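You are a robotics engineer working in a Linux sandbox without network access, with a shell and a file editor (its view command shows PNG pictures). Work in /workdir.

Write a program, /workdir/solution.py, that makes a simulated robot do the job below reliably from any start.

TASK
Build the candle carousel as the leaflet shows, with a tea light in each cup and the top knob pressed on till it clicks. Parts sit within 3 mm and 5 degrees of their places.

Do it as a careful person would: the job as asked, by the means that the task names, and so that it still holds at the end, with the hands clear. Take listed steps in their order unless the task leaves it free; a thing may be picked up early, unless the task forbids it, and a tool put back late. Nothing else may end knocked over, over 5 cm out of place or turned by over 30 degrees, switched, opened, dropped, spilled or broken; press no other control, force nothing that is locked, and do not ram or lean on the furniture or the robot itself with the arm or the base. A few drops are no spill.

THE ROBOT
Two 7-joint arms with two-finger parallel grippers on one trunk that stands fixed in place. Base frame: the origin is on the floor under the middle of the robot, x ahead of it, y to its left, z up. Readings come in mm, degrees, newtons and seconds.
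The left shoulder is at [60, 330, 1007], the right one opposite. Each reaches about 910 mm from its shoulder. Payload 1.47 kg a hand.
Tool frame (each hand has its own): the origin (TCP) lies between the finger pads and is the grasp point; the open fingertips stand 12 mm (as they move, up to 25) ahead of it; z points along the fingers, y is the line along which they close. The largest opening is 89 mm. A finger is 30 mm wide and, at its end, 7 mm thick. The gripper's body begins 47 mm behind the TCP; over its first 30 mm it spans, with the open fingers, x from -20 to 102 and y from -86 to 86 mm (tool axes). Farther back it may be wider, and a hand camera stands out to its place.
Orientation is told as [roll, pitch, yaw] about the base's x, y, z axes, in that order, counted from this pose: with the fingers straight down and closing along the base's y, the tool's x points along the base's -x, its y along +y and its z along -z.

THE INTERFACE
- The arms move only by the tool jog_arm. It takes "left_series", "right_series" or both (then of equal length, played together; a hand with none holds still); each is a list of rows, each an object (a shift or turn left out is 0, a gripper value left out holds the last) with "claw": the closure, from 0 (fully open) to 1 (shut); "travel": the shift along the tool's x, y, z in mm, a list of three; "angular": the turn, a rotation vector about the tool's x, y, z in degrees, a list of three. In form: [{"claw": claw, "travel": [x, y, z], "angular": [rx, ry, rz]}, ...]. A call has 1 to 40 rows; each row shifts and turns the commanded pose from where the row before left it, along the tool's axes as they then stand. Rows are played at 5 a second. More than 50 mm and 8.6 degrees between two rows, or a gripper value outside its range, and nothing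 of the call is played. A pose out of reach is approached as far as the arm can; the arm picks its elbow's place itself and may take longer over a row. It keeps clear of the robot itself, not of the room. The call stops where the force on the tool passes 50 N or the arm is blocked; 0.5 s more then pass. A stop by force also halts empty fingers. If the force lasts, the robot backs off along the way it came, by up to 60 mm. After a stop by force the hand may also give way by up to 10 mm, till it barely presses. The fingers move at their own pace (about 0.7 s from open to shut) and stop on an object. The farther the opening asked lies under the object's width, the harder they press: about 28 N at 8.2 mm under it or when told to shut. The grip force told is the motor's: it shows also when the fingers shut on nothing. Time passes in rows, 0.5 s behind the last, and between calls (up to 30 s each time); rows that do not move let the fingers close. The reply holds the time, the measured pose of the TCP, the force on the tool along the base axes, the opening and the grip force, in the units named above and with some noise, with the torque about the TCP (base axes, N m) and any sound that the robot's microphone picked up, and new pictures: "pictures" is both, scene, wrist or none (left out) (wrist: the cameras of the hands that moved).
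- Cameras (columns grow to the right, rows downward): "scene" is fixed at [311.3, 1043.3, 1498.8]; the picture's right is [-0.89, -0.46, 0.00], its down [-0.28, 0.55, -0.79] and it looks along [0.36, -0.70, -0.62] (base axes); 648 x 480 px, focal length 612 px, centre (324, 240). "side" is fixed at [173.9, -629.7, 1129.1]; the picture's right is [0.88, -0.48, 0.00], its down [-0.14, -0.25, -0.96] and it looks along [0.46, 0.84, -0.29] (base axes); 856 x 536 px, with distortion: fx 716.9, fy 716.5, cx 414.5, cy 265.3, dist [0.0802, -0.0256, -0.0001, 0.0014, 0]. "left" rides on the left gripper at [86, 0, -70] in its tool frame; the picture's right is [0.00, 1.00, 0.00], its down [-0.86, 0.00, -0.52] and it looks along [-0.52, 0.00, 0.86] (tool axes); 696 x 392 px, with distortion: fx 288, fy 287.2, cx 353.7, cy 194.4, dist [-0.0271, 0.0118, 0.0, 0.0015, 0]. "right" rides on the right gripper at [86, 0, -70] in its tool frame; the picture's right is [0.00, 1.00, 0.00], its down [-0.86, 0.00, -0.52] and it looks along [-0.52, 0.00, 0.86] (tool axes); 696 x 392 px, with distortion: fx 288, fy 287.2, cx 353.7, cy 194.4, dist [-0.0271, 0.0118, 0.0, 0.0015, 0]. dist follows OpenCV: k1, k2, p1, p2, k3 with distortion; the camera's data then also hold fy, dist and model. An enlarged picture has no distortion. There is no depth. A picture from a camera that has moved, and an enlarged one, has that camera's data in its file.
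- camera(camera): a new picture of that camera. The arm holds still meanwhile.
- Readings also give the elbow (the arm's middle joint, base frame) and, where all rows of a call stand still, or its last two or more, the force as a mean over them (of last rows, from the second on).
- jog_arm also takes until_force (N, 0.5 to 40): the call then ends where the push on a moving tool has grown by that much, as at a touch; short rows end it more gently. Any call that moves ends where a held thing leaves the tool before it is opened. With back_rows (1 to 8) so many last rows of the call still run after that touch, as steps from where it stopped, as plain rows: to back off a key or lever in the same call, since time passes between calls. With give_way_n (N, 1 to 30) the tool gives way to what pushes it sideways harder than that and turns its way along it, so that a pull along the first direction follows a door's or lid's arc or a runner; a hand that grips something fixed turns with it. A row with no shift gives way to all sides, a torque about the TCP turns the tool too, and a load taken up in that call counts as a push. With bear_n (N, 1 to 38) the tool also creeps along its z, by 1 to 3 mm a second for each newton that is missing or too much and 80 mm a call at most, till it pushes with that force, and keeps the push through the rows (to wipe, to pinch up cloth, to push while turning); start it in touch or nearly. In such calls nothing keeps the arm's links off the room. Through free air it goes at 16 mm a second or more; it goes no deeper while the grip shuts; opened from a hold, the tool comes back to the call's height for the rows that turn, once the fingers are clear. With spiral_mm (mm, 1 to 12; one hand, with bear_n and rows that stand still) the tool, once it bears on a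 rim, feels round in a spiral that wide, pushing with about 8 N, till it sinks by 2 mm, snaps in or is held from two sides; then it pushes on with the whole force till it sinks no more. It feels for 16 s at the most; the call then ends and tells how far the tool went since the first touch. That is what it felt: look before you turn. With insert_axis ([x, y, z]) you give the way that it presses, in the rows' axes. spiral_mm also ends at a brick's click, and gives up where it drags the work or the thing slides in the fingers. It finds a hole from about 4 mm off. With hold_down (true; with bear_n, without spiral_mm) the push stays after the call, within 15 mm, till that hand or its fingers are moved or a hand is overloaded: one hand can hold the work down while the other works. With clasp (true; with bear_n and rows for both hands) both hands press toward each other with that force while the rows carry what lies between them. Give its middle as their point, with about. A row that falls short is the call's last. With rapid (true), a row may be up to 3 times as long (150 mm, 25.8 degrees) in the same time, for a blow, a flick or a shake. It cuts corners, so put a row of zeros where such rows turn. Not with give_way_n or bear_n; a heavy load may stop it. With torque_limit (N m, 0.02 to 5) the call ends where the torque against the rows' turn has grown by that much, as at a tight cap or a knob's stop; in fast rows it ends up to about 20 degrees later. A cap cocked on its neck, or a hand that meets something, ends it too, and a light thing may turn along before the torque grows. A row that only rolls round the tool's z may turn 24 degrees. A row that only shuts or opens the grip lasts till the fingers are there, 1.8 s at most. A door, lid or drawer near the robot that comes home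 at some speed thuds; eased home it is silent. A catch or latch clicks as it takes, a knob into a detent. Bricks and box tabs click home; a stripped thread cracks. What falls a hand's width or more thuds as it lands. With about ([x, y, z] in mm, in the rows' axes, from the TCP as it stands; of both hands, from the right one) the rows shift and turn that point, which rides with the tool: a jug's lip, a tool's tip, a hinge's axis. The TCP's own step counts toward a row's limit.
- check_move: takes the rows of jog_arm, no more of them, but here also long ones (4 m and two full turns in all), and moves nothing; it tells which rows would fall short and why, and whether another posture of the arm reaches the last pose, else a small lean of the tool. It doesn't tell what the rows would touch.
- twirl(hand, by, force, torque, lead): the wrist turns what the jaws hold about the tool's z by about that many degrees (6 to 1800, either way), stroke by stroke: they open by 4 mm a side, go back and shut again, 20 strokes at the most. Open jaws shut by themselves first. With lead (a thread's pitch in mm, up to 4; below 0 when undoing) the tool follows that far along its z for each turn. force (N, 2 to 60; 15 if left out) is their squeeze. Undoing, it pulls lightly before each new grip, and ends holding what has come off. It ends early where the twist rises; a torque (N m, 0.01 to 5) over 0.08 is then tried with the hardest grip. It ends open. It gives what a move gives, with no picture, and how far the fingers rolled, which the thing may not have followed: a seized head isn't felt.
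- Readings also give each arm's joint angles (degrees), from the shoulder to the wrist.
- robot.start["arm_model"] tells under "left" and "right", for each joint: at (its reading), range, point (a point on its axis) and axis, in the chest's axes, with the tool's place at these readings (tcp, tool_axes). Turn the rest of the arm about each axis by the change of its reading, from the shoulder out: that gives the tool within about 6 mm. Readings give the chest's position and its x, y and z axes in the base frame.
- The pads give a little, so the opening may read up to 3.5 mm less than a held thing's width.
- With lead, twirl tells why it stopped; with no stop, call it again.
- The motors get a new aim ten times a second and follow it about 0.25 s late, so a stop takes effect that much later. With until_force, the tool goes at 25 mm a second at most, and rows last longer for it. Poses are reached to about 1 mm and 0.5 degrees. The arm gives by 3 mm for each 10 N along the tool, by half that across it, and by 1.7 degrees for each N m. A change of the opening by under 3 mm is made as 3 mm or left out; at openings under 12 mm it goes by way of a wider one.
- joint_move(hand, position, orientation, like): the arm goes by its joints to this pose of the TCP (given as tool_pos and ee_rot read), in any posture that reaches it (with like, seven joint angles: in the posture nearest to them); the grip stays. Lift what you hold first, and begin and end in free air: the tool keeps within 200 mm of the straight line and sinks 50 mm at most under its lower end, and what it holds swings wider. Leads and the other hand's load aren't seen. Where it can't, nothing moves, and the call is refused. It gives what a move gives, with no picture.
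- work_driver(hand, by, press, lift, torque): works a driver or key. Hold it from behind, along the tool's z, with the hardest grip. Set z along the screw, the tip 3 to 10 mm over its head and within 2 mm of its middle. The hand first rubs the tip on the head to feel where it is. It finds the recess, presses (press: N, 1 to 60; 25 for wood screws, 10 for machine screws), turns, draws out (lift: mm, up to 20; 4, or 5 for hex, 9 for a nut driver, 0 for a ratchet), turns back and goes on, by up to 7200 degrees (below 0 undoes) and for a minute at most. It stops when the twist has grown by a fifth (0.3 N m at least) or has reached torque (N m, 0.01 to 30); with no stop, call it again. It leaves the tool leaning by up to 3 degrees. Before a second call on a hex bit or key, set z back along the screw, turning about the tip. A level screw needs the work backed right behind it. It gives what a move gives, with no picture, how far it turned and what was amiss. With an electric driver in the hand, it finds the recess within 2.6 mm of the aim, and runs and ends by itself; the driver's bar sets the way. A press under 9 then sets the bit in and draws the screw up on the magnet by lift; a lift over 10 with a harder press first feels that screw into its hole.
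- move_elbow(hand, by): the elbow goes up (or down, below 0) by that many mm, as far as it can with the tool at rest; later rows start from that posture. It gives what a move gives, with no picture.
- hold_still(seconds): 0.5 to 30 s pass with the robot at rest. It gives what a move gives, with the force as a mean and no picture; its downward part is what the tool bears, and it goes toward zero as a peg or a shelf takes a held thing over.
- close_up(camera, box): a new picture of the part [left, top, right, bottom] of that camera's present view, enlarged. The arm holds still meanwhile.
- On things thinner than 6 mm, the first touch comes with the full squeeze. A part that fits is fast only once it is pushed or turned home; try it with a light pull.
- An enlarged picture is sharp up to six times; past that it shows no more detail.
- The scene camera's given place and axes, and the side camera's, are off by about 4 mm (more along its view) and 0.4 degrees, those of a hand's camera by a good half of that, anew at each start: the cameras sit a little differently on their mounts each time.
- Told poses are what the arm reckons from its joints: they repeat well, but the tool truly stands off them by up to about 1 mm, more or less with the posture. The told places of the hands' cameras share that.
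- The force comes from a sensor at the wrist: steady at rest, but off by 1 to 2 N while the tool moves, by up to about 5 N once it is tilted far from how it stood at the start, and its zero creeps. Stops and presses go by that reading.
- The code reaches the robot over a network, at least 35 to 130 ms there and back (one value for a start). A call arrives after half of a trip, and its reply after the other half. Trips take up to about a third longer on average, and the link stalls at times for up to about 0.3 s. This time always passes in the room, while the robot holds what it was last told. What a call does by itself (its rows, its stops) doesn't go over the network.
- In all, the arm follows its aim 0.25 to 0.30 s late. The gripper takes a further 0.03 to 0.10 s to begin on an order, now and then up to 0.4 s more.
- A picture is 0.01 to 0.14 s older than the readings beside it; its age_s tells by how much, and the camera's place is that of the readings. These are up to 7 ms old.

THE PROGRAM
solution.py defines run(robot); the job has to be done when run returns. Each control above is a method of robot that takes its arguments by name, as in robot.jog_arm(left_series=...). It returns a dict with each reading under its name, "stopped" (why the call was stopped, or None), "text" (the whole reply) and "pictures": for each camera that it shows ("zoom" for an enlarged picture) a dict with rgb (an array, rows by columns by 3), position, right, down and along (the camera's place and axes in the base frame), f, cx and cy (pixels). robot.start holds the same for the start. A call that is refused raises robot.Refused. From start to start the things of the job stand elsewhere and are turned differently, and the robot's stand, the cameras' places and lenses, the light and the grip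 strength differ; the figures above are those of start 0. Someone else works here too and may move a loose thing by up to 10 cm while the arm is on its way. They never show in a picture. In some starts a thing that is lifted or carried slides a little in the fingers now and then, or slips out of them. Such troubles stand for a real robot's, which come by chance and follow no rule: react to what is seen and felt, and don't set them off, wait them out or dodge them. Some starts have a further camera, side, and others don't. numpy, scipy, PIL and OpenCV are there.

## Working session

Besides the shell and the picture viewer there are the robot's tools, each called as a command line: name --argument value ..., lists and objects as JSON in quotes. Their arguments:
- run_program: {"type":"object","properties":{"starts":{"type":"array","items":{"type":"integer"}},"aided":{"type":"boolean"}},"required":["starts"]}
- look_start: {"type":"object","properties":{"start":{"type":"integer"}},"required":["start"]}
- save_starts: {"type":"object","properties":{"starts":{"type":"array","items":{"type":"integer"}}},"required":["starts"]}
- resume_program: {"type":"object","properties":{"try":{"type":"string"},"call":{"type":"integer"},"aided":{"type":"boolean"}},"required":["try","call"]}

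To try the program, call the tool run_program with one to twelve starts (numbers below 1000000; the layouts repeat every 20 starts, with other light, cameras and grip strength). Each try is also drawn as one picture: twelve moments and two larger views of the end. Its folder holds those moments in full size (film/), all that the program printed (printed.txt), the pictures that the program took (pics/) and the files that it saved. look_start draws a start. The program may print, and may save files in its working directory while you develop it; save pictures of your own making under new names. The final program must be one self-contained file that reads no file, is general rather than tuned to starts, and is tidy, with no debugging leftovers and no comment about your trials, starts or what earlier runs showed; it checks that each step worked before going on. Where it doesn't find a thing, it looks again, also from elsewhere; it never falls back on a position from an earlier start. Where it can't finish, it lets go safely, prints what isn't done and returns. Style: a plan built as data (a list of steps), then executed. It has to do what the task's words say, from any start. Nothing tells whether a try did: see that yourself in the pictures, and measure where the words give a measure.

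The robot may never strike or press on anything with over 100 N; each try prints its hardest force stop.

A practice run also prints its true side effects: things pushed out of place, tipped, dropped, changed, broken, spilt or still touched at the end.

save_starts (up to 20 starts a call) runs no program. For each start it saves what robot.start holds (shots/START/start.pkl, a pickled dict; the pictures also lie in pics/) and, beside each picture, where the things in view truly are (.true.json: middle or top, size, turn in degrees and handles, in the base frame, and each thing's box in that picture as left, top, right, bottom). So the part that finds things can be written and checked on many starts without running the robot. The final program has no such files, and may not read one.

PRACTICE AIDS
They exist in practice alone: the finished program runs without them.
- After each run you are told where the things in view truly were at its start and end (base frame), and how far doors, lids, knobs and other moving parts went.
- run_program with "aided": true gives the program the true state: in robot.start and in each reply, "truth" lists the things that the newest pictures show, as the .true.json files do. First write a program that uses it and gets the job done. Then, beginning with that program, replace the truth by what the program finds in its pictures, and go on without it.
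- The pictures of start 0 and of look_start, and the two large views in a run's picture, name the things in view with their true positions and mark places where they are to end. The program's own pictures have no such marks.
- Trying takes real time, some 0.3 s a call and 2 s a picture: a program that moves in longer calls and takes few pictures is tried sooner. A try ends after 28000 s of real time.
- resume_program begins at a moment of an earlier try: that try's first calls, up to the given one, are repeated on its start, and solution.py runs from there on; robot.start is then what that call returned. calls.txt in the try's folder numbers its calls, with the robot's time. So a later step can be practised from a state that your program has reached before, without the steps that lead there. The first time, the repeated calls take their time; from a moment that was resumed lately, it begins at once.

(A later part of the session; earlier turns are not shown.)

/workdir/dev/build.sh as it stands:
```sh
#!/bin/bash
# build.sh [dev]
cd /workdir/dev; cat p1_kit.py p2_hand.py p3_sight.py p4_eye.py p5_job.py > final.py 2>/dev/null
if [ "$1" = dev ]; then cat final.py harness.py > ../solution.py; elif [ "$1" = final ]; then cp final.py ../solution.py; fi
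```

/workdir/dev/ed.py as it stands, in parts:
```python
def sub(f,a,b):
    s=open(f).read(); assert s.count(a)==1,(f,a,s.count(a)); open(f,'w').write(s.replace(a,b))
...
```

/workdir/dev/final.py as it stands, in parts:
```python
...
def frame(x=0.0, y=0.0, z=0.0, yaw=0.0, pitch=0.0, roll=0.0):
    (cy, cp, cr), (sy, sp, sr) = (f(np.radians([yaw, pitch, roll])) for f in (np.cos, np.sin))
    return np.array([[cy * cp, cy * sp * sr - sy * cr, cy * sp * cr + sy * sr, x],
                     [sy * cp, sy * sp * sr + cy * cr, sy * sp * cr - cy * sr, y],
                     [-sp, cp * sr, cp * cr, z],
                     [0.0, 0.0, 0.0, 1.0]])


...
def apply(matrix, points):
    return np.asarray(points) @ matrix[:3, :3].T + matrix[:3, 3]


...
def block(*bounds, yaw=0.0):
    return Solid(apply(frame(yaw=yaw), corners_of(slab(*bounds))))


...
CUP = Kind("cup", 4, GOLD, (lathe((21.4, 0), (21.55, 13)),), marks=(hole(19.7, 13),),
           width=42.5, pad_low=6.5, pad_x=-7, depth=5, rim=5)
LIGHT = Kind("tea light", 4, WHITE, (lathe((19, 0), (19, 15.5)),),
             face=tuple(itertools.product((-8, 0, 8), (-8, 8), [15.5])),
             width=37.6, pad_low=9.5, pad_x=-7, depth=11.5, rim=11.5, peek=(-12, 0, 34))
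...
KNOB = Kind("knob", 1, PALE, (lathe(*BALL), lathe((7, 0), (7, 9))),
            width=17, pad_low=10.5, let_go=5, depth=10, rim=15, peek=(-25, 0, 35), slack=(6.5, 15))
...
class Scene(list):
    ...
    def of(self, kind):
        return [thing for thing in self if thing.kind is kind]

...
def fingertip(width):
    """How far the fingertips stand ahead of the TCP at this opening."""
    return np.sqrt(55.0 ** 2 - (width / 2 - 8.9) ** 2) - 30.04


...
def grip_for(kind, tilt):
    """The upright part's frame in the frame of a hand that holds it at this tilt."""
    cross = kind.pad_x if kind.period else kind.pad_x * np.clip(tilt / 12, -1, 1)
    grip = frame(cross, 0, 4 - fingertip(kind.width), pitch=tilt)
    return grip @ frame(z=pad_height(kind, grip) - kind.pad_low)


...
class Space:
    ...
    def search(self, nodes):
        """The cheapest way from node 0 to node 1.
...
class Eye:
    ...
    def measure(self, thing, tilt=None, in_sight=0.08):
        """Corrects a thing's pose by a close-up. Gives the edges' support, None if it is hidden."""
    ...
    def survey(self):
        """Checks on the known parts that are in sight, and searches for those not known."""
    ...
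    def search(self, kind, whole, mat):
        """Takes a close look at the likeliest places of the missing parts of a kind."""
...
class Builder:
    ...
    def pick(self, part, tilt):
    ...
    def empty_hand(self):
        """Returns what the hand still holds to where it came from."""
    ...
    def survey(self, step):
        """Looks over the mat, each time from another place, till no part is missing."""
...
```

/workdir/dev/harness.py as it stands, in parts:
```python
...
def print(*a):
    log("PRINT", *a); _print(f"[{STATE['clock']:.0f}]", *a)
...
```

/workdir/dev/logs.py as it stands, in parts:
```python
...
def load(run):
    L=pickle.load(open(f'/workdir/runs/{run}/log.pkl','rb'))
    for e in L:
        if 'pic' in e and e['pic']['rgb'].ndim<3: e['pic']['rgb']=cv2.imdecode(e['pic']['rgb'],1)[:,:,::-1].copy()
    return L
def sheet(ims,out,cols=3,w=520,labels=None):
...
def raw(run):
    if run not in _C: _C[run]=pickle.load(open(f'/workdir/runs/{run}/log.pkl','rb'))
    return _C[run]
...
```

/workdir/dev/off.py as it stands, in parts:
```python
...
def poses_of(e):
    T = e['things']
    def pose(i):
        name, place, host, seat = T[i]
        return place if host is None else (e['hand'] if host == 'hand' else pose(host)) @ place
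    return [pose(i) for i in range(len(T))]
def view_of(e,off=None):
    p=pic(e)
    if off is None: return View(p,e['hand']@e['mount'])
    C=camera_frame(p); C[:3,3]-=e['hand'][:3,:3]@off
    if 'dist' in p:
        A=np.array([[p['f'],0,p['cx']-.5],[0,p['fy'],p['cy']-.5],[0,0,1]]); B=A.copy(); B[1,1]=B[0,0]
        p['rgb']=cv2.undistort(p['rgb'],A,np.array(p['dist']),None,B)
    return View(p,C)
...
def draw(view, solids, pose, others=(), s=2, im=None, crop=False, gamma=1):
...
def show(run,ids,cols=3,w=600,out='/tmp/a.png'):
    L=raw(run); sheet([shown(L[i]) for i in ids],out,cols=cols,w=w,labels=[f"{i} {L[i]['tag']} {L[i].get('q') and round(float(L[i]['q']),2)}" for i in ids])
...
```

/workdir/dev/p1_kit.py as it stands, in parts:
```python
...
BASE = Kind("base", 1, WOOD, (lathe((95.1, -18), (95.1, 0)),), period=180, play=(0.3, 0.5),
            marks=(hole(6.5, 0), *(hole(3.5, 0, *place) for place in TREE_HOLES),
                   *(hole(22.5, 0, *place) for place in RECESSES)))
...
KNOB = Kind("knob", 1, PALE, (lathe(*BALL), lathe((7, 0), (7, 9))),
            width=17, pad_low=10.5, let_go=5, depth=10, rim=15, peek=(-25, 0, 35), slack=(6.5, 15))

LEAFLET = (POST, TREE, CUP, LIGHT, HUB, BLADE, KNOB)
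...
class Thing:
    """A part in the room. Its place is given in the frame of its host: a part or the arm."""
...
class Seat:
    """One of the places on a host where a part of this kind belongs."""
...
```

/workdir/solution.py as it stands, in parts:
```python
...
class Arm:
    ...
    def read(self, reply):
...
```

View /tmp/a.png

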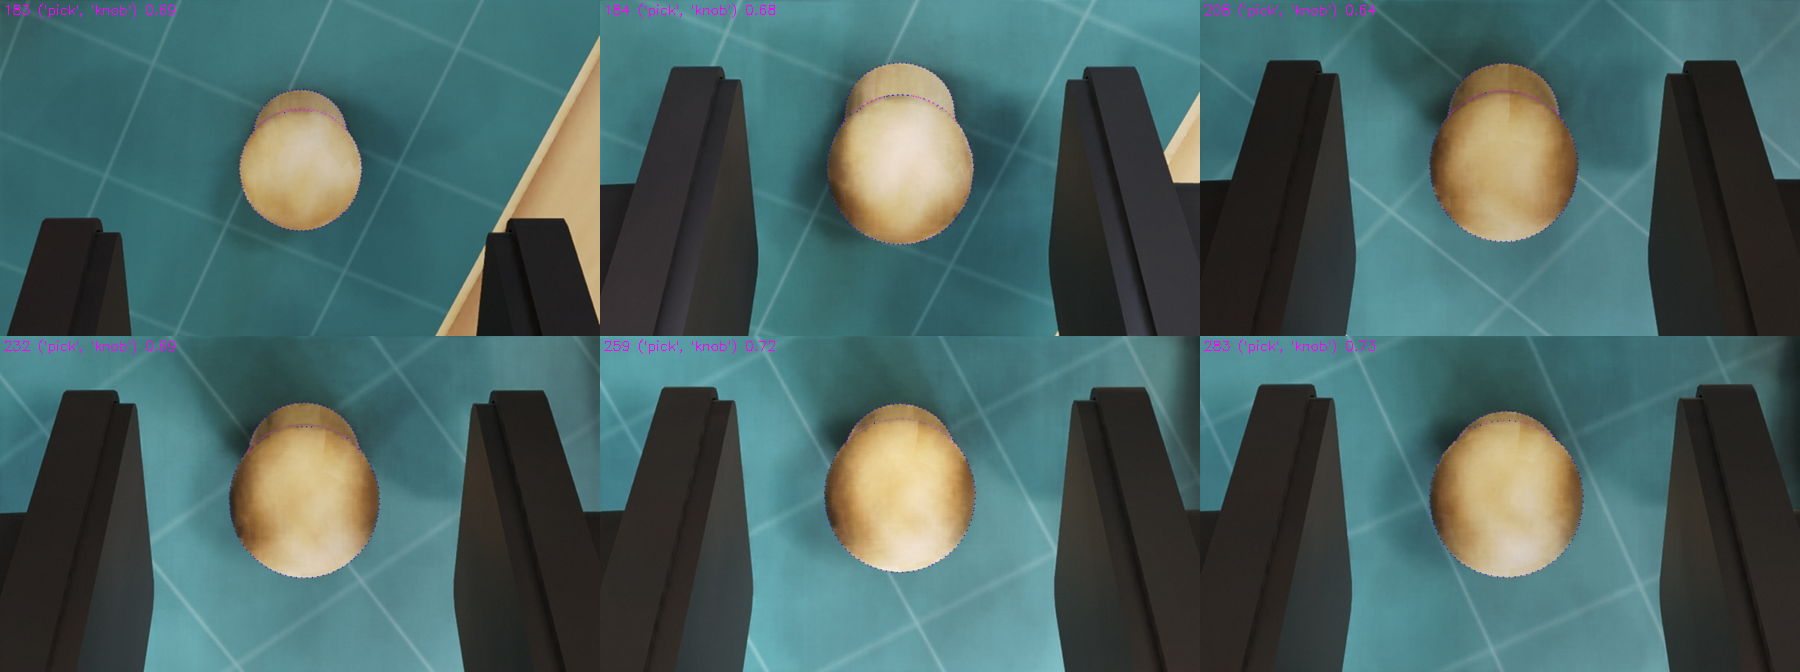

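```bash
cd /workdir/dev; python - <<'E'
from off import *
import dataclasses,re,glob,collections
for px,pl in ((0,10.5),(-11,10)):
    k=dataclasses.replace(KNOB,pad_x=px,pad_low=pl)
    print(px,pl,[ (t,(apply(grip_for(k,t),[0,0,14])-[0,0,1.1-fingertip(17)])[[0,2]].round(1).tolist()) for t in k.tilts])
for k,zs in ((CUP,(13,)),(LIGHT,(15.5,))):
    print(k.name,[(t,(apply(grip_for(k,t),[0,0,zs[0]])-[0,0,1.1-fingertip(k.width)])[[0,2]].round(1).tolist()) for t in k.tilts])
C=collections.Counter()
for f in glob.glob('/workdir/runs/01[6-9]*/out.txt')+glob.glob('/workdir/runs/021*/out.txt'):
    for l in open(f):
        m=re.search(r'PICK (.*?) \[.*\((\d+),\)',l)
        if m: C[m.group(1),int(m.group(2))]+=1
print(sorted(C.items()))
E
```

```text
0 10.5 [(0, [0.0, 2.4]), (4, [-0.1, 1.6]), (8, [-0.3, 0.8]), (12, [-0.6, -0.0]), (16, [-1.0, -0.8]), (20, [-1.6, -1.4]), (24, [-2.2, -2.0]), (28, [-2.9, -2.5])]
-11 10 [(0, [0.0, 2.9]), (4, [-3.7, 2.3]), (8, [-7.4, 2.3]), (12, [-11.0, 2.7]), (16, [-11.1, 2.6]), (20, [-11.1, 2.6]), (24, [-11.2, 2.5]), (28, [-11.2, 2.5])]
cup [(0, [0.0, 5.4]), (4, [-2.2, 4.7]), (8, [-4.5, 4.4]), (12, [-6.7, 4.3]), (16, [-6.7, 4.0]), (20, [-6.7, 3.6]), (24, [-6.8, 3.3]), (28, [-6.9, 3.0])]
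tea light [(0, [0.0, 4.9]), (4, [-2.2, 4.2]), (8, [-4.5, 3.9]), (12, [-6.8, 3.8]), (16, [-6.8, 3.5]), (20, [-6.9, 3.2]), (24, [-7.0, 2.9]), (28, [-7.2, 2.6])]
[(('blade', 0), 152), (('blade', 4), 76), (('cup', 0), 44), (('cup', 4), 2), (('cup', 8), 46), (('cup', 12), 25), (('cup', 16), 21), (('cup', 20), 39), (('hub', 16), 38), (('knob', 0), 38), (('knob', 12), 1), (('knob', 16), 1), (('knob', 20), 1), (('knob', 24), 1), (('knob', 28), 1), (('post', 26), 43), (('post', 30), 1), (('tea light', 0), 113), (('tea light', 4), 15), (('tea light', 8), 35), (('tea light', 12), 3), (('tree', 28), 86)]
```

```bash
cd /workdir/dev; cat exp_drop.py inject.py ed.py logs.py; ls old; sed -n 545,552p ../runs/021_start55/calls.txt
```

```text
def _run(robot):
    b = Builder(robot); rng = np.random.default_rng(zlib.crc32(robot.start['pictures']['left']['rgb'].tobytes()))
    b.park(None); b.calibrate(None); b.survey(None)
    def drop(kind):
        seats = b.scene.free_seats(kind); seat = seats[rng.integers(len(seats))]
        part, tilt = b.choose(seat); b.pick(part, tilt)
        DROP['rows'] = int(rng.integers(0, 16))
        try:
            b.approach(part, seat.pose, b.seat_space(seat))
            DROP['rows'] = 0; b.arm.move(shifted(b.arm.stance, up=1))
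        except Setback as s: pass
        DROP['rows'] = None
        b.scene.remove(part); b.travel(b.lookouts[0]); b.arm.grip(FULL_OPENING); b.eye.view()
    plan = [(POST, 0), (TREE, 1), (TREE, 1), (CUP, 0), (CUP, 0), (CUP, 1), (CUP, 1), *[(LIGHT, 1)] * 4, (HUB, 0), *[(BLADE, 1)] * 6, (KNOB, 1)]
    for kind, d in plan:
        try:
            drop(kind) if d else b.fit(Step('fit', kind))
        except Exception as s:
            log('EXC', kind.name, repr(s)); DROP['rows'] = None
            try: b.empty_hand(); b.travel(b.lookouts[0])
            except Exception as s: log('EXC2', repr(s))
    b.travel(b.lookouts[0]); b.arm.grip(FULL_OPENING); b.eye.view(corners_of(slab(560, 830, -150, 650, 726, 726)))

# ---- injected drops (experiment)
import zlib
DROP = {'rows': None}
_jog = Arm.jog
def jog(arm, rows, **k):
    n = DROP['rows']
    if n is not None and 'travel' in rows[0]:
        if n < len(rows):
            DROP['rows'] = None
            rows = rows[:n + 1]; rows[n] = dict(rows[n], claw=arm.closure(min(arm.width + 30, 88)))
            _jog(arm, rows + [{}], **k); log('DROPPED at', arm.pose[:3, 3]); arm.aim = arm.pose
            _jog(arm, [{'claw': arm.closure(88 if arm.width < 60 else 20)}]) if DROP.get('refit') else None
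            return 'the held thing left the tool (injected)'
        DROP['rows'] = n - len(rows)
    return _jog(arm, rows, **k)
Arm.jog = jog
def sub(f,a,b):
    s=open(f).read(); assert s.count(a)==1,(f,a,s.count(a)); open(f,'w').write(s.replace(a,b))
def between(f,a,z,b):
    s=open(f).read(); assert s.count(a)==1,(f,a,s.count(a)); i=s.index(a); j=s.index(z,i) if z else len(s); open(f,'w').write(s[:i]+b+s[j:])
import pickle, cv2, numpy as np
def load(run):
    L=pickle.load(open(f'/workdir/runs/{run}/log.pkl','rb'))
    for e in L:
        if 'pic' in e and e['pic']['rgb'].ndim<3: e['pic']['rgb']=cv2.imdecode(e['pic']['rgb'],1)[:,:,::-1].copy()
    return L
def sheet(ims,out,cols=3,w=520,labels=None):
    ims=[cv2.resize(i,(w,int(i.shape[0]*w/i.shape[1])),interpolation=cv2.INTER_AREA) for i in ims]
    H=max(i.shape[0] for i in ims); rows=(len(ims)+cols-1)//cols
    M=np.zeros((H*rows,w*cols,3),np.uint8)
    for k,i in enumerate(ims):
        i=i.copy()
        if labels: cv2.putText(i,str(labels[k]),(3,14),0,.45,(255,0,255),1)
        M[H*(k//cols):H*(k//cols)+i.shape[0],w*(k%cols):w*(k%cols+1)]=i
    cv2.imwrite(out,M[:,:,::-1])
RUNS=['011_start0','012_start1','012_start2']+[f'013_start{i}' for i in range(3,8)]+[f'014_start{i}' for i in range(8,20)]
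_C={}
def raw(run):
    if run not in _C: _C[run]=pickle.load(open(f'/workdir/runs/{run}/log.pkl','rb'))
    return _C[run]
def pic(e):
    p=dict(e['pic'])
    if p['rgb'].ndim<3: p['rgb']=cv2.imdecode(p['rgb'],1)[:,:,::-1].copy()
    return p
def find(run,*tag):
    return [e for e in raw(run) if e['tag'][:len(tag)]==tag]
core.py
eye_truth.py
job.py
545 783.6 s close_up
546 791.7 s jog_arm
547 793.3 s jog_arm
548 795.2 s jog_arm
549 796.2 s jog_arm
550 797.3 s hold_still
551 797.3 s close_up
552 799.6 s jog_arm
```

```bash
cd /workdir/dev; python - <<'E'
from ed import *
sub('p1_kit.py','''width=17, pad_low=10.5, let_go=5, depth=10, rim=15, peek=(-25, 0, 35), slack=(6.5, 15))''','''width=17, pad_low=10, pad_x=-11, let_go=5, depth=10, rim=15, peek=(-25, 0, 35),
            slack=(6.5, 15))''')
E
cat > mkresume.py <<'E'
"""mkresume.py RUN LOGINDEX [extra.py]: solution.py that restores the scene of that log entry and goes on with the plan."""
import sys,pickle,base64,subprocess,numpy as np
from logs import raw
run,i=sys.argv[1],int(sys.argv[2]); L=raw(run); e=L[i]
s0=pickle.load(open('/workdir/shots/0/start.pkl','rb'))
import glob,json,os
n=int(run.split('start')[1]); p=f'/workdir/shots/{n}/start.pkl'
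s=pickle.load(open(p,'rb'))
lens={k:v for k,v in s['pictures']['left'].items() if k!='rgb'}
data=dict(things=e['things'],mount=e['mount'],lens=lens,shape=s['pictures']['left']['rgb'].shape,start={k:s[k] for k in ('arm_model','chest position','chest axes','right_joint angles')})
subprocess.run(['./build.sh','dev'])
code=f'''
import base64
DATA = pickle.loads(base64.b64decode({base64.b64encode(pickle.dumps(data))!r}))
def restored(robot):
    r = dict(robot.hold_still(seconds=0.5)); r.update(DATA['start'])
    r['pictures'] = dict(left=dict(DATA['lens'], rgb=np.zeros(DATA['shape'], np.uint8))); robot.start = r
    b = _Builder(robot); b.eye.mount = DATA['mount']
    K = {{k.name: k for k in (BASE,) + LEAFLET}}
    b.scene[:] = [Thing(K[t[0]], t[1]) for t in DATA['things']]
    for t, (n, p, h, s) in zip(b.scene, DATA['things']):
        t.host = b.arm if h == 'hand' else None if h is None else b.scene[h]
        if s is not None: t.seat = Seat(t.kind, t.host, s)
    b.park = b.calibrate = lambda step: None
    return b
_Builder, Builder = Builder, restored
'''
if len(sys.argv)>3: code+=open(sys.argv[3]).read()
open('/workdir/solution.py','a').write(code)
print('call',e['n'])
E
ls ../shots | tr '\n' ' '
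```

```text
0 1 10 11 12 13 14 15 16 17 18 19 2 3 4 5 6 7 8 9 
```

save_starts --starts '[55]'

```text
shots/55: start.pkl, pics/000_scene.true.json, pics/000_right.true.json, pics/000_left.true.json, pics/000_side.true.json
```

```bash
cd /workdir/dev; cat > exp_knob.py <<'E'
_run0 = _run
def _run(robot):
    b = Builder(robot)
    for t in b.scene.of(KNOB): b.scene.remove(t)
    b.survey(None)
    for tilt in (28, 20, 16, 8):
        try:
            part = b.scene.of(KNOB)[0]
            b.pick(part, tilt); b.empty_hand(); b.eye.measure(part)
        except Setback as s:
            print(tilt, s); b.survey(None)
    globals()['Builder'] = lambda r: b
    _run0(robot)
E
python mkresume.py 021_start55 160 exp_knob.py
```

```text
call 556
```

resume_program --try "021_start55" --call 551

```text
start 55: the program ran to its end; ended at 995 s after 207 calls; force stops 0; side effects: none; picture: runs/023_start55/film.png
truly, at the start (base frame, mm): carousel post middle [795.0, 95.0, 823.0], turned -90.0 degrees; wooden tree middle [795.0, 17.0, 760.0], turned -90.0 degrees; wooden tree middle [795.0, -47.0, 760.0], turned -90.0 degrees; candle cup middle [705.0, 100.0, 732.0], turned -90.0 degrees; tea light middle [615.0, 100.0, 734.0], turned -90.0 degrees; candle cup middle [705.0, 25.0, 732.0], turned -90.0 degrees; tea light middle [615.0, 25.0, 734.0], turned -90.0 degrees; candle cup middle [705.0, -50.0, 732.0], turned -90.0 degrees; tea light middle [615.0, -50.0, 734.0], turned -90.0 degrees; candle cup middle [705.0, -125.0, 732.0], turned -90.0 degrees; tea light middle [615.0, -125.0, 734.0], turned -90.0 degrees; fan hub middle [695.0, 605.0, 745.0], turned -90.0 degrees; fan blade middle [618.0, 395.0, 742.0], turned 0.0 degrees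; fan blade middle [618.0, 463.0, 742.0], turned 0.0 degrees; fan blade middle [618.0, 531.0, 742.0], turned 0.0 degrees; fan blade middle [748.0, 395.0, 742.0], turned 0.0 degrees
truly, at the end (base frame, mm): carousel post middle [725.0, 250.0, 827.0], turned -79.0 degrees; wooden tree middle [725.0, 176.0, 766.0], turned -51.0 degrees; wooden tree middle [726.0, 324.0, 766.0], turned -96.0 degrees; candle cup middle [771.0, 205.0, 745.0], turned 31.0 degrees; tea light middle [772.0, 205.0, 748.0], turned 2.0 degrees; candle cup middle [771.0, 296.0, 745.0], turned -56.0 degrees; tea light middle [771.0, 296.0, 748.0], turned -54.0 degrees; candle cup middle [681.0, 205.0, 745.0], turned -63.0 degrees; tea light middle [681.0, 205.0, 748.0], turned -39.0 degrees; candle cup middle [681.0, 295.0, 745.0], turned -38.0 degrees; tea light middle [681.0, 295.0, 748.0], turned -60.0 degrees; fan hub middle [725.0, 250.0, 906.0], turned -149.0 degrees; fan blade middle [666.0, 283.0, 915.0], turned 151.0 degrees; fan blade middle [667.0, 214.0, 915.0], turned -149.0 degrees; fan blade middle [724.0, 318.0, 915.0], turned 91.0 degrees; fan blade middle [786.0, 217.0, 915.0], turned -29.0 degrees
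[995] The carousel is built, and its knob has clicked.
```

```bash
cd /workdir/runs/023_start55; grep -v "check \|route" out.txt | cut -c1-170
```

```text
[ 806.3 #7]     see#1 survey base q=0.77 at [725.4 250.6 744.2] lean 0.2 d [-0.7  0.2  0.1 -0.  -0.1 -0.1]
[ 806.3 #26]     see#20 search knob q=0.86 at [590.8 311.6 726.3] lean 0.0 d [ 0.7  0.5  0.4 -0.  -0.  -0. ]
[ 806.3 #27]     see#21 search knob q=0.28 at [508.2 521.  725.9] lean 0.0 d [0. 0. 0. 0. 0. 0.]
[ 806.3 #27] PICK knob [590.8 311.6 726.3] (28,)
[ 820.0 #32]     see#22 pick knob q=0.75 at [590.8 311.7 727. ] lean 0.1 d [ 0.1  0.1  0.7  0.  -0.1  0. ]
[ 822.9 #34]     lower 8 N met False z 765.6 gap 0.5 side [-0.5 -0.3] F [-0.2 -0.4 -0.5] w 35.2
[ 824.0 #36]     see#23 pick knob q=0.71 at [590.7 311.7 726.8] lean 0.2 d [-0.1  0.1 -0.2  0.  -0.1  0. ]
[ 825.5 #37]     grip 8.0 -> 16.8 F 19.4
[ 830.3 #42]     see#24 pick knob held q=0.74 at [590.1 311.1 770.7] lean 0.6 d [-0.2 -0.  -0.4 -0.1 -0.4 -0. ]
[ 832.8 #45]     see#25 approach knob held q=0.73 at [577.7 291.2 761.9] lean 0.2 d [-0.  -0.  -0.1  0.1 -0.1 -0. ]
[ 832.8 #45]   INSERT knob [591.1 312.3 765.7  58.   27.5   0. ] pad 10.8
[ 838.5 #48]     lower 5 N met True z 765.1 gap -0.6 side [-0.3 -0.4] F [-0.7 -0.5 -0.7] w 16.8
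[ 838.5 #48]   INSERTED knob
[ 841.9 #52]     see#26 ? knob q=0.74 at [591.1 311.5 726.8] lean 0.2 d [ 0.2 -0.2  0.7 -0.1 -0.1 -0. ]
[ 841.9 #52] PICK knob [591.1 311.5 726.8] (20,)
[ 845.8 #56]     see#27 pick knob q=0.72 at [591.5 311.4 726.8] lean 0.2 d [ 0.3 -0.3 -0.  -0.1 -0.  -0. ]
[ 848.8 #58]     lower 8 N met False z 764.2 gap -0.4 side [-0.3  0.1] F [-0.6 -0.2 -0.4] w 34.4
[ 849.8 #60]     see#28 pick knob q=0.65 at [591.2 311.4 727. ] lean 0.2 d [-0.2  0.2  0.2 -0.  -0.  -0. ]
[ 851.2 #61]     grip 8.0 -> 16.8 F 21.9
[ 856.1 #66]     see#29 pick knob held q=0.63 at [591.6 311.5 771.9] lean 0.2 d [ 0.  -0.1  0.2  0.   0.1  0. ]
[ 858.8 #69]     see#30 approach knob held q=0.61 at [572.6 294.8 761.6] lean 0.4 d [-0.  -0.  -0.1 -0.1  0.   0. ]
[ 858.8 #69]   INSERT knob [593.6 313.5 764.6  41.7  19.8   0.2] pad 9.8
[ 864.4 #72]     lower 5 N met True z 764.4 gap -0.2 side [-0.4 -0.1] F [-0.7  0.  -0.6] w 16.8
[ 864.4 #72]   INSERTED knob
[ 868.1 #76]     see#31 ? knob q=0.71 at [591.3 311.1 726.8] lean 0.1 d [ 0.1 -0.3  0.1 -0.   0.  -0. ]
[ 868.1 #76] PICK knob [591.3 311.1 726.8] (16,)
[ 872.2 #80]     see#32 pick knob q=0.69 at [591.3 311.  726.8] lean 0.1 d [-0.  -0.1 -0.1  0.   0.   0. ]
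[ 875.1 #82]     lower 8 N met False z 764.2 gap -0.0 side [-0. -0.] F [-0.5 -0.2 -0.6] w 34.4
[ 876.2 #84]     see#33 pick knob q=0.69 at [591.4 311.4 726.8] lean 0.0 d [ 0.3  0.3  0.  -0.   0.1 -0. ]
[ 877.8 #85]     grip 8.0 -> 16.8 F 22.0
[ 882.6 #90]     see#34 pick knob held q=0.65 at [591.9 311.2 771.8] lean 0.2 d [ 0.1  0.  -0.1 -0.1 -0.1  0. ]
[ 885.8 #93]     see#35 approach knob held q=0.63 at [570.4 297.5 761.2] lean 0.2 d [-0.  -0.   0.  -0.   0.1  0. ]
[ 885.8 #93]   INSERT knob [595.  313.7 764.   33.8  15.9  -0. ] pad 9.7
[ 891.1 #96]     lower 5 N met True z 764.1 gap 0.1 side [0.4 0.4] F [-0.7 -0.2 -0.6] w 16.8
[ 891.1 #96]   INSERTED knob
[ 894.5 #100]     see#36 ? knob q=0.68 at [591.4 312.1 726.8] lean 0.1 d [-0.1 -0.   0.  -0.1  0.  -0. ]
[ 894.5 #100] PICK knob [591.4 312.1 726.8] (8,)
[ 899.7 #104]     see#37 pick knob q=0.71 at [591.8 312.  727. ] lean 0.1 d [ 0.4 -0.2  0.2 -0.1  0.1  0. ]
[ 902.7 #106]     lower 8 N met False z 763.5 gap 0.1 side [-0.6  0.1] F [-0.8 -0.3 -0.7] w 34.4
[ 903.7 #108]     see#38 pick knob q=0.71 at [591.7 312.1 726.8] lean 0.1 d [-0.1  0.2 -0.2 -0.1  0.1  0. ]
[ 905.1 #109]     grip 8.0 -> 16.8 F 22.6
[ 910.0 #114]     see#39 pick knob held q=0.73 at [591.4 312.3 771.3] lean 0.1 d [ 0.1  0.   0.  -0.  -0.1  0. ]
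[ 913.1 #117]     see#40 approach knob held q=0.72 at [591.7 312.  761.4] lean 0.1 d [-0.1  0.  -0.1  0.  -0.1  0. ]
[ 913.1 #117]   INSERT knob [595.4 313.  763.8  13.9   7.6  -0. ] pad 10.6
[ 918.5 #120]     lower 5 N met True z 763.6 gap -0.2 side [-0.1 -0.1] F [-1.  -0.5 -0.2] w 16.8
[ 918.5 #120]   INSERTED knob
[ 922.0 #124]     see#41 ? knob q=0.73 at [591.7 312.1 726.8] lean 0.1 d [ 0.2  0.   0.2 -0.   0.1 -0. ]
[ 930.2 #130]     see#43 survey base q=0.67 at [725.6 249.9 744.3] lean 0.1 d [ 0.2 -0.7  0.1  0.1 -0.1  0. ]
[ 930.2 #149] PICK knob [591.5 311.7 726.8] (28,)
[ 946.3 #154]     see#63 pick knob q=0.75 at [591.4 312.1 727.1] lean 0.1 d [ 0.3  0.3  0.3 -0.1 -0.1  0. ]
[ 949.2 #156]     lower 8 N met False z 764.8 gap -0.5 side [ 0.1 -0.1] F [-1.   0.1 -0.6] w 34.4
[ 950.3 #158]     see#64 pick knob q=0.71 at [591.3 312.  726.6] lean 0.1 d [-0.2 -0.  -0.5  0.1 -0.1  0. ]
[ 951.6 #159]     grip 8.0 -> 16.8 F 17.2
[ 956.5 #164]     see#65 pick knob held q=0.75 at [590.6 311.5 771.5] lean 0.5 d [-0.  -0.1 -0.2 -0.1 -0.4 -0. ]
[ 963.4 #168]     see#66 approach knob held q=0.74 at [699.7 248.7 948.3] lean 0.2 d [ 0.1 -0.   0.2 -0.   0.1 -0. ]
[ 963.4 #169]     see#67 place hub q=0.45 at [725.7 250.1 899. ] lean 1.0 d [ 1.   1.  -0.3  0.2  0.2  0.6] seat-off [ 1.  -0.2 -0.7] lean 1.0 yaw -57.4
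[ 963.4 #169]   INSERT knob [726.2 249.8 951.5   1.   27.7   0.3] pad 10.3
[ 968.4 #172]     lower 5 N met False z 956.2 gap 4.7 side [-0.   0.2] F [-0.8 -0.4 -0.6] w 16.8
[ 968.4 #172]   INSERTED knob
[ 971.8 #176]     see#68 place hub q=0.52 at [725.7 249.9 899.4] lean 0.9 d [ 0.  -0.2  0.4 -0.1  0.3  0.6] seat-off [ 0.9 -0.4 -0.3] lean 1.1 yaw -56.8
[ 971.8 #177]     see#69 place knob q=0.7 at [725.4 250.3 915.4] lean 0.9 d [-0.4  0.6  2.  -0.8 -1.3 -0. ] seat-off [-0.7  0.3  2. ] lean 1.6 yaw -0.0
[ 981.1 #181]       HEARD snap
[ 981.1 #181]     lower 15 N met True z 961.2 gap 22.1 side [ 0.8 -1.2] F [-1.1 -0.2  0.3] w 0.0
[ 987.7 #187]     see#71 survey base q=0.65 at [725.2 250.1 744.5] lean 0.1 d [-0.4  0.3  0.2 -0.2 -0.1  0.2]
[ 994.6 #207] PRINT The carousel is built, and its knob has clicked.
[ 994.6 #207] END cpu 36
```

```bash
cd /workdir/dev; python - <<'E'
import re,glob,numpy as np
home={'cup':[(705,y) for y in (100,25,-50,-125)],'tea light':[(615,y) for y in (100,25,-50,-125)],'knob':[(587,250)],'hub':[(695,605)],'post':[(795,95)],'tree':[(795,17),(795,-47)],'blade':[(x,y) for x in (580,710) for y in (395,463,531)]}
n=0
for f in sorted(glob.glob('/workdir/runs/01[1-9]*/out.txt')+glob.glob('/workdir/runs/021*/out.txt')):
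    seen=[]; n+=1
    txt=open(f).read()
    for l in txt.splitlines():
        m=re.search(r'PICK (.*?) \[(.*?)\]',l)
        if m and m.group(1) in home:
            p=np.array(m.group(2).split(),float); d=np.linalg.norm(np.array(home[m.group(1)])-p[:2],axis=1).min()
            if d>8 and not any(np.linalg.norm(p-s)<25 for s in seen): seen.append(p); print(f.split('/')[-2],m.group(1),p,round(d),'| slip' if 'left the' in txt or 'not seen in the hand' in txt else '')
print(n)
E
```

```text
017_start23 post [722.8 249.1 743.1] 170 
017_start23 tree [722.9 175.1 743.7] 174 
017_start23 tree [722.7 323.5 743. ] 315 
017_start23 cup [691.   78.6 725.6] 26 
017_start24 cup [653.4  59.9 726.8] 62 
018_start28 cup [724.2 122.9 726. ] 30 
019_start27 tea light [767.5 294.5 746.4] 247 | slip
019_start34 cup [747.  103.8 725.8] 42 
019_start37 cup [655.6  67.6 726.7] 59 
019_start38 cup [734.6  92.3 726.6] 31 
019_start39 cup [690.7 117.4 726.7] 23 
021_start27 tea light [645.9 -14.6 727.5] 47 
021_start50 cup [654.5 130.2 726.6] 59 
021_start55 knob [590.5 311.6 726.3] 62 
021_start57 tea light [675.1  49.6 727.1] 65 
56
```

```bash
cd /workdir/dev; python -c "
from off import *
L=raw('021_start55'); ids=[i for i,e in enumerate(L) if e['tag']==('whole',)]; print(ids)
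show('021_start55',[ids[0],ids[-2],ids[-3],ids[-1]],cols=2,w=900)
"
```

```text
[1, 160, 185, 209, 233, 260]
```

View /tmp/a.png

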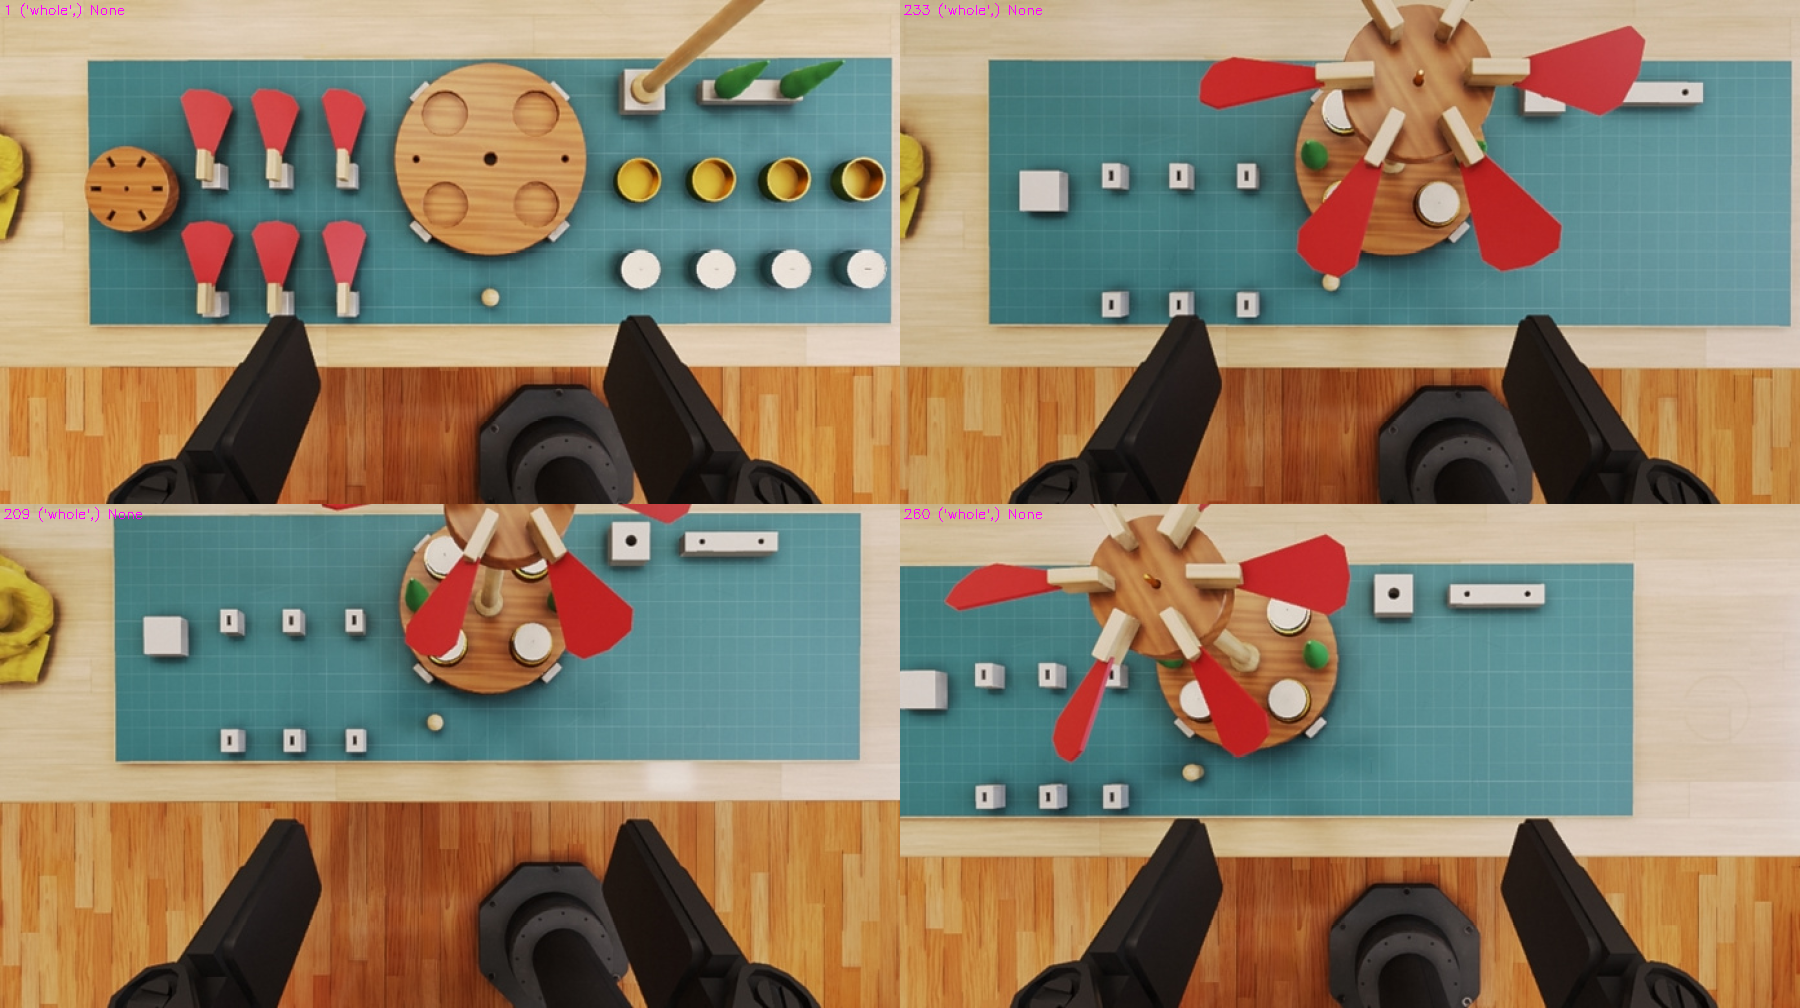

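```bash
cd /workdir/dev; python - <<'E'
from off import *
L=raw('021_start55')
def boxes(e,solids,s=3):
    v=view_of(e); im=cv2.resize((v.rgb*255).astype(np.uint8),None,fx=s,fy=s,interpolation=cv2.INTER_CUBIC)
    for sol,pose in solids: draw(v,[sol],pose,im=im,s=s)
    return im
B=poses_of(L[161])[0]
sol=[(block(96,104,-11,11,-18,-6,yaw=y),B) for y in (45,135,225,315)]
sol+=[(block(-20,20,-20,20,-14,0),frame(795,95,740)),(block(-10,10,-52,52,-12,0),frame(795,-15,738)),(block(-20,20,-20,20,-12,0),frame(695,605,738))]+[(block(-11,11,-11,11,-14,0),frame(x,y,740)) for x in (580,710) for y in (395,463,531)]
ims=[boxes(L[i],sol) for i in (161,210,185)]
ims[2]=ims[2][:700,300:1550]
sheet(ims[:2]+[boxes(L[209],sol)[:600,600:1900],boxes(L[260],sol)[100:700,0:1300]],'/tmp/a.png',cols=2,w=950)
E
```

```text
(no output)
```

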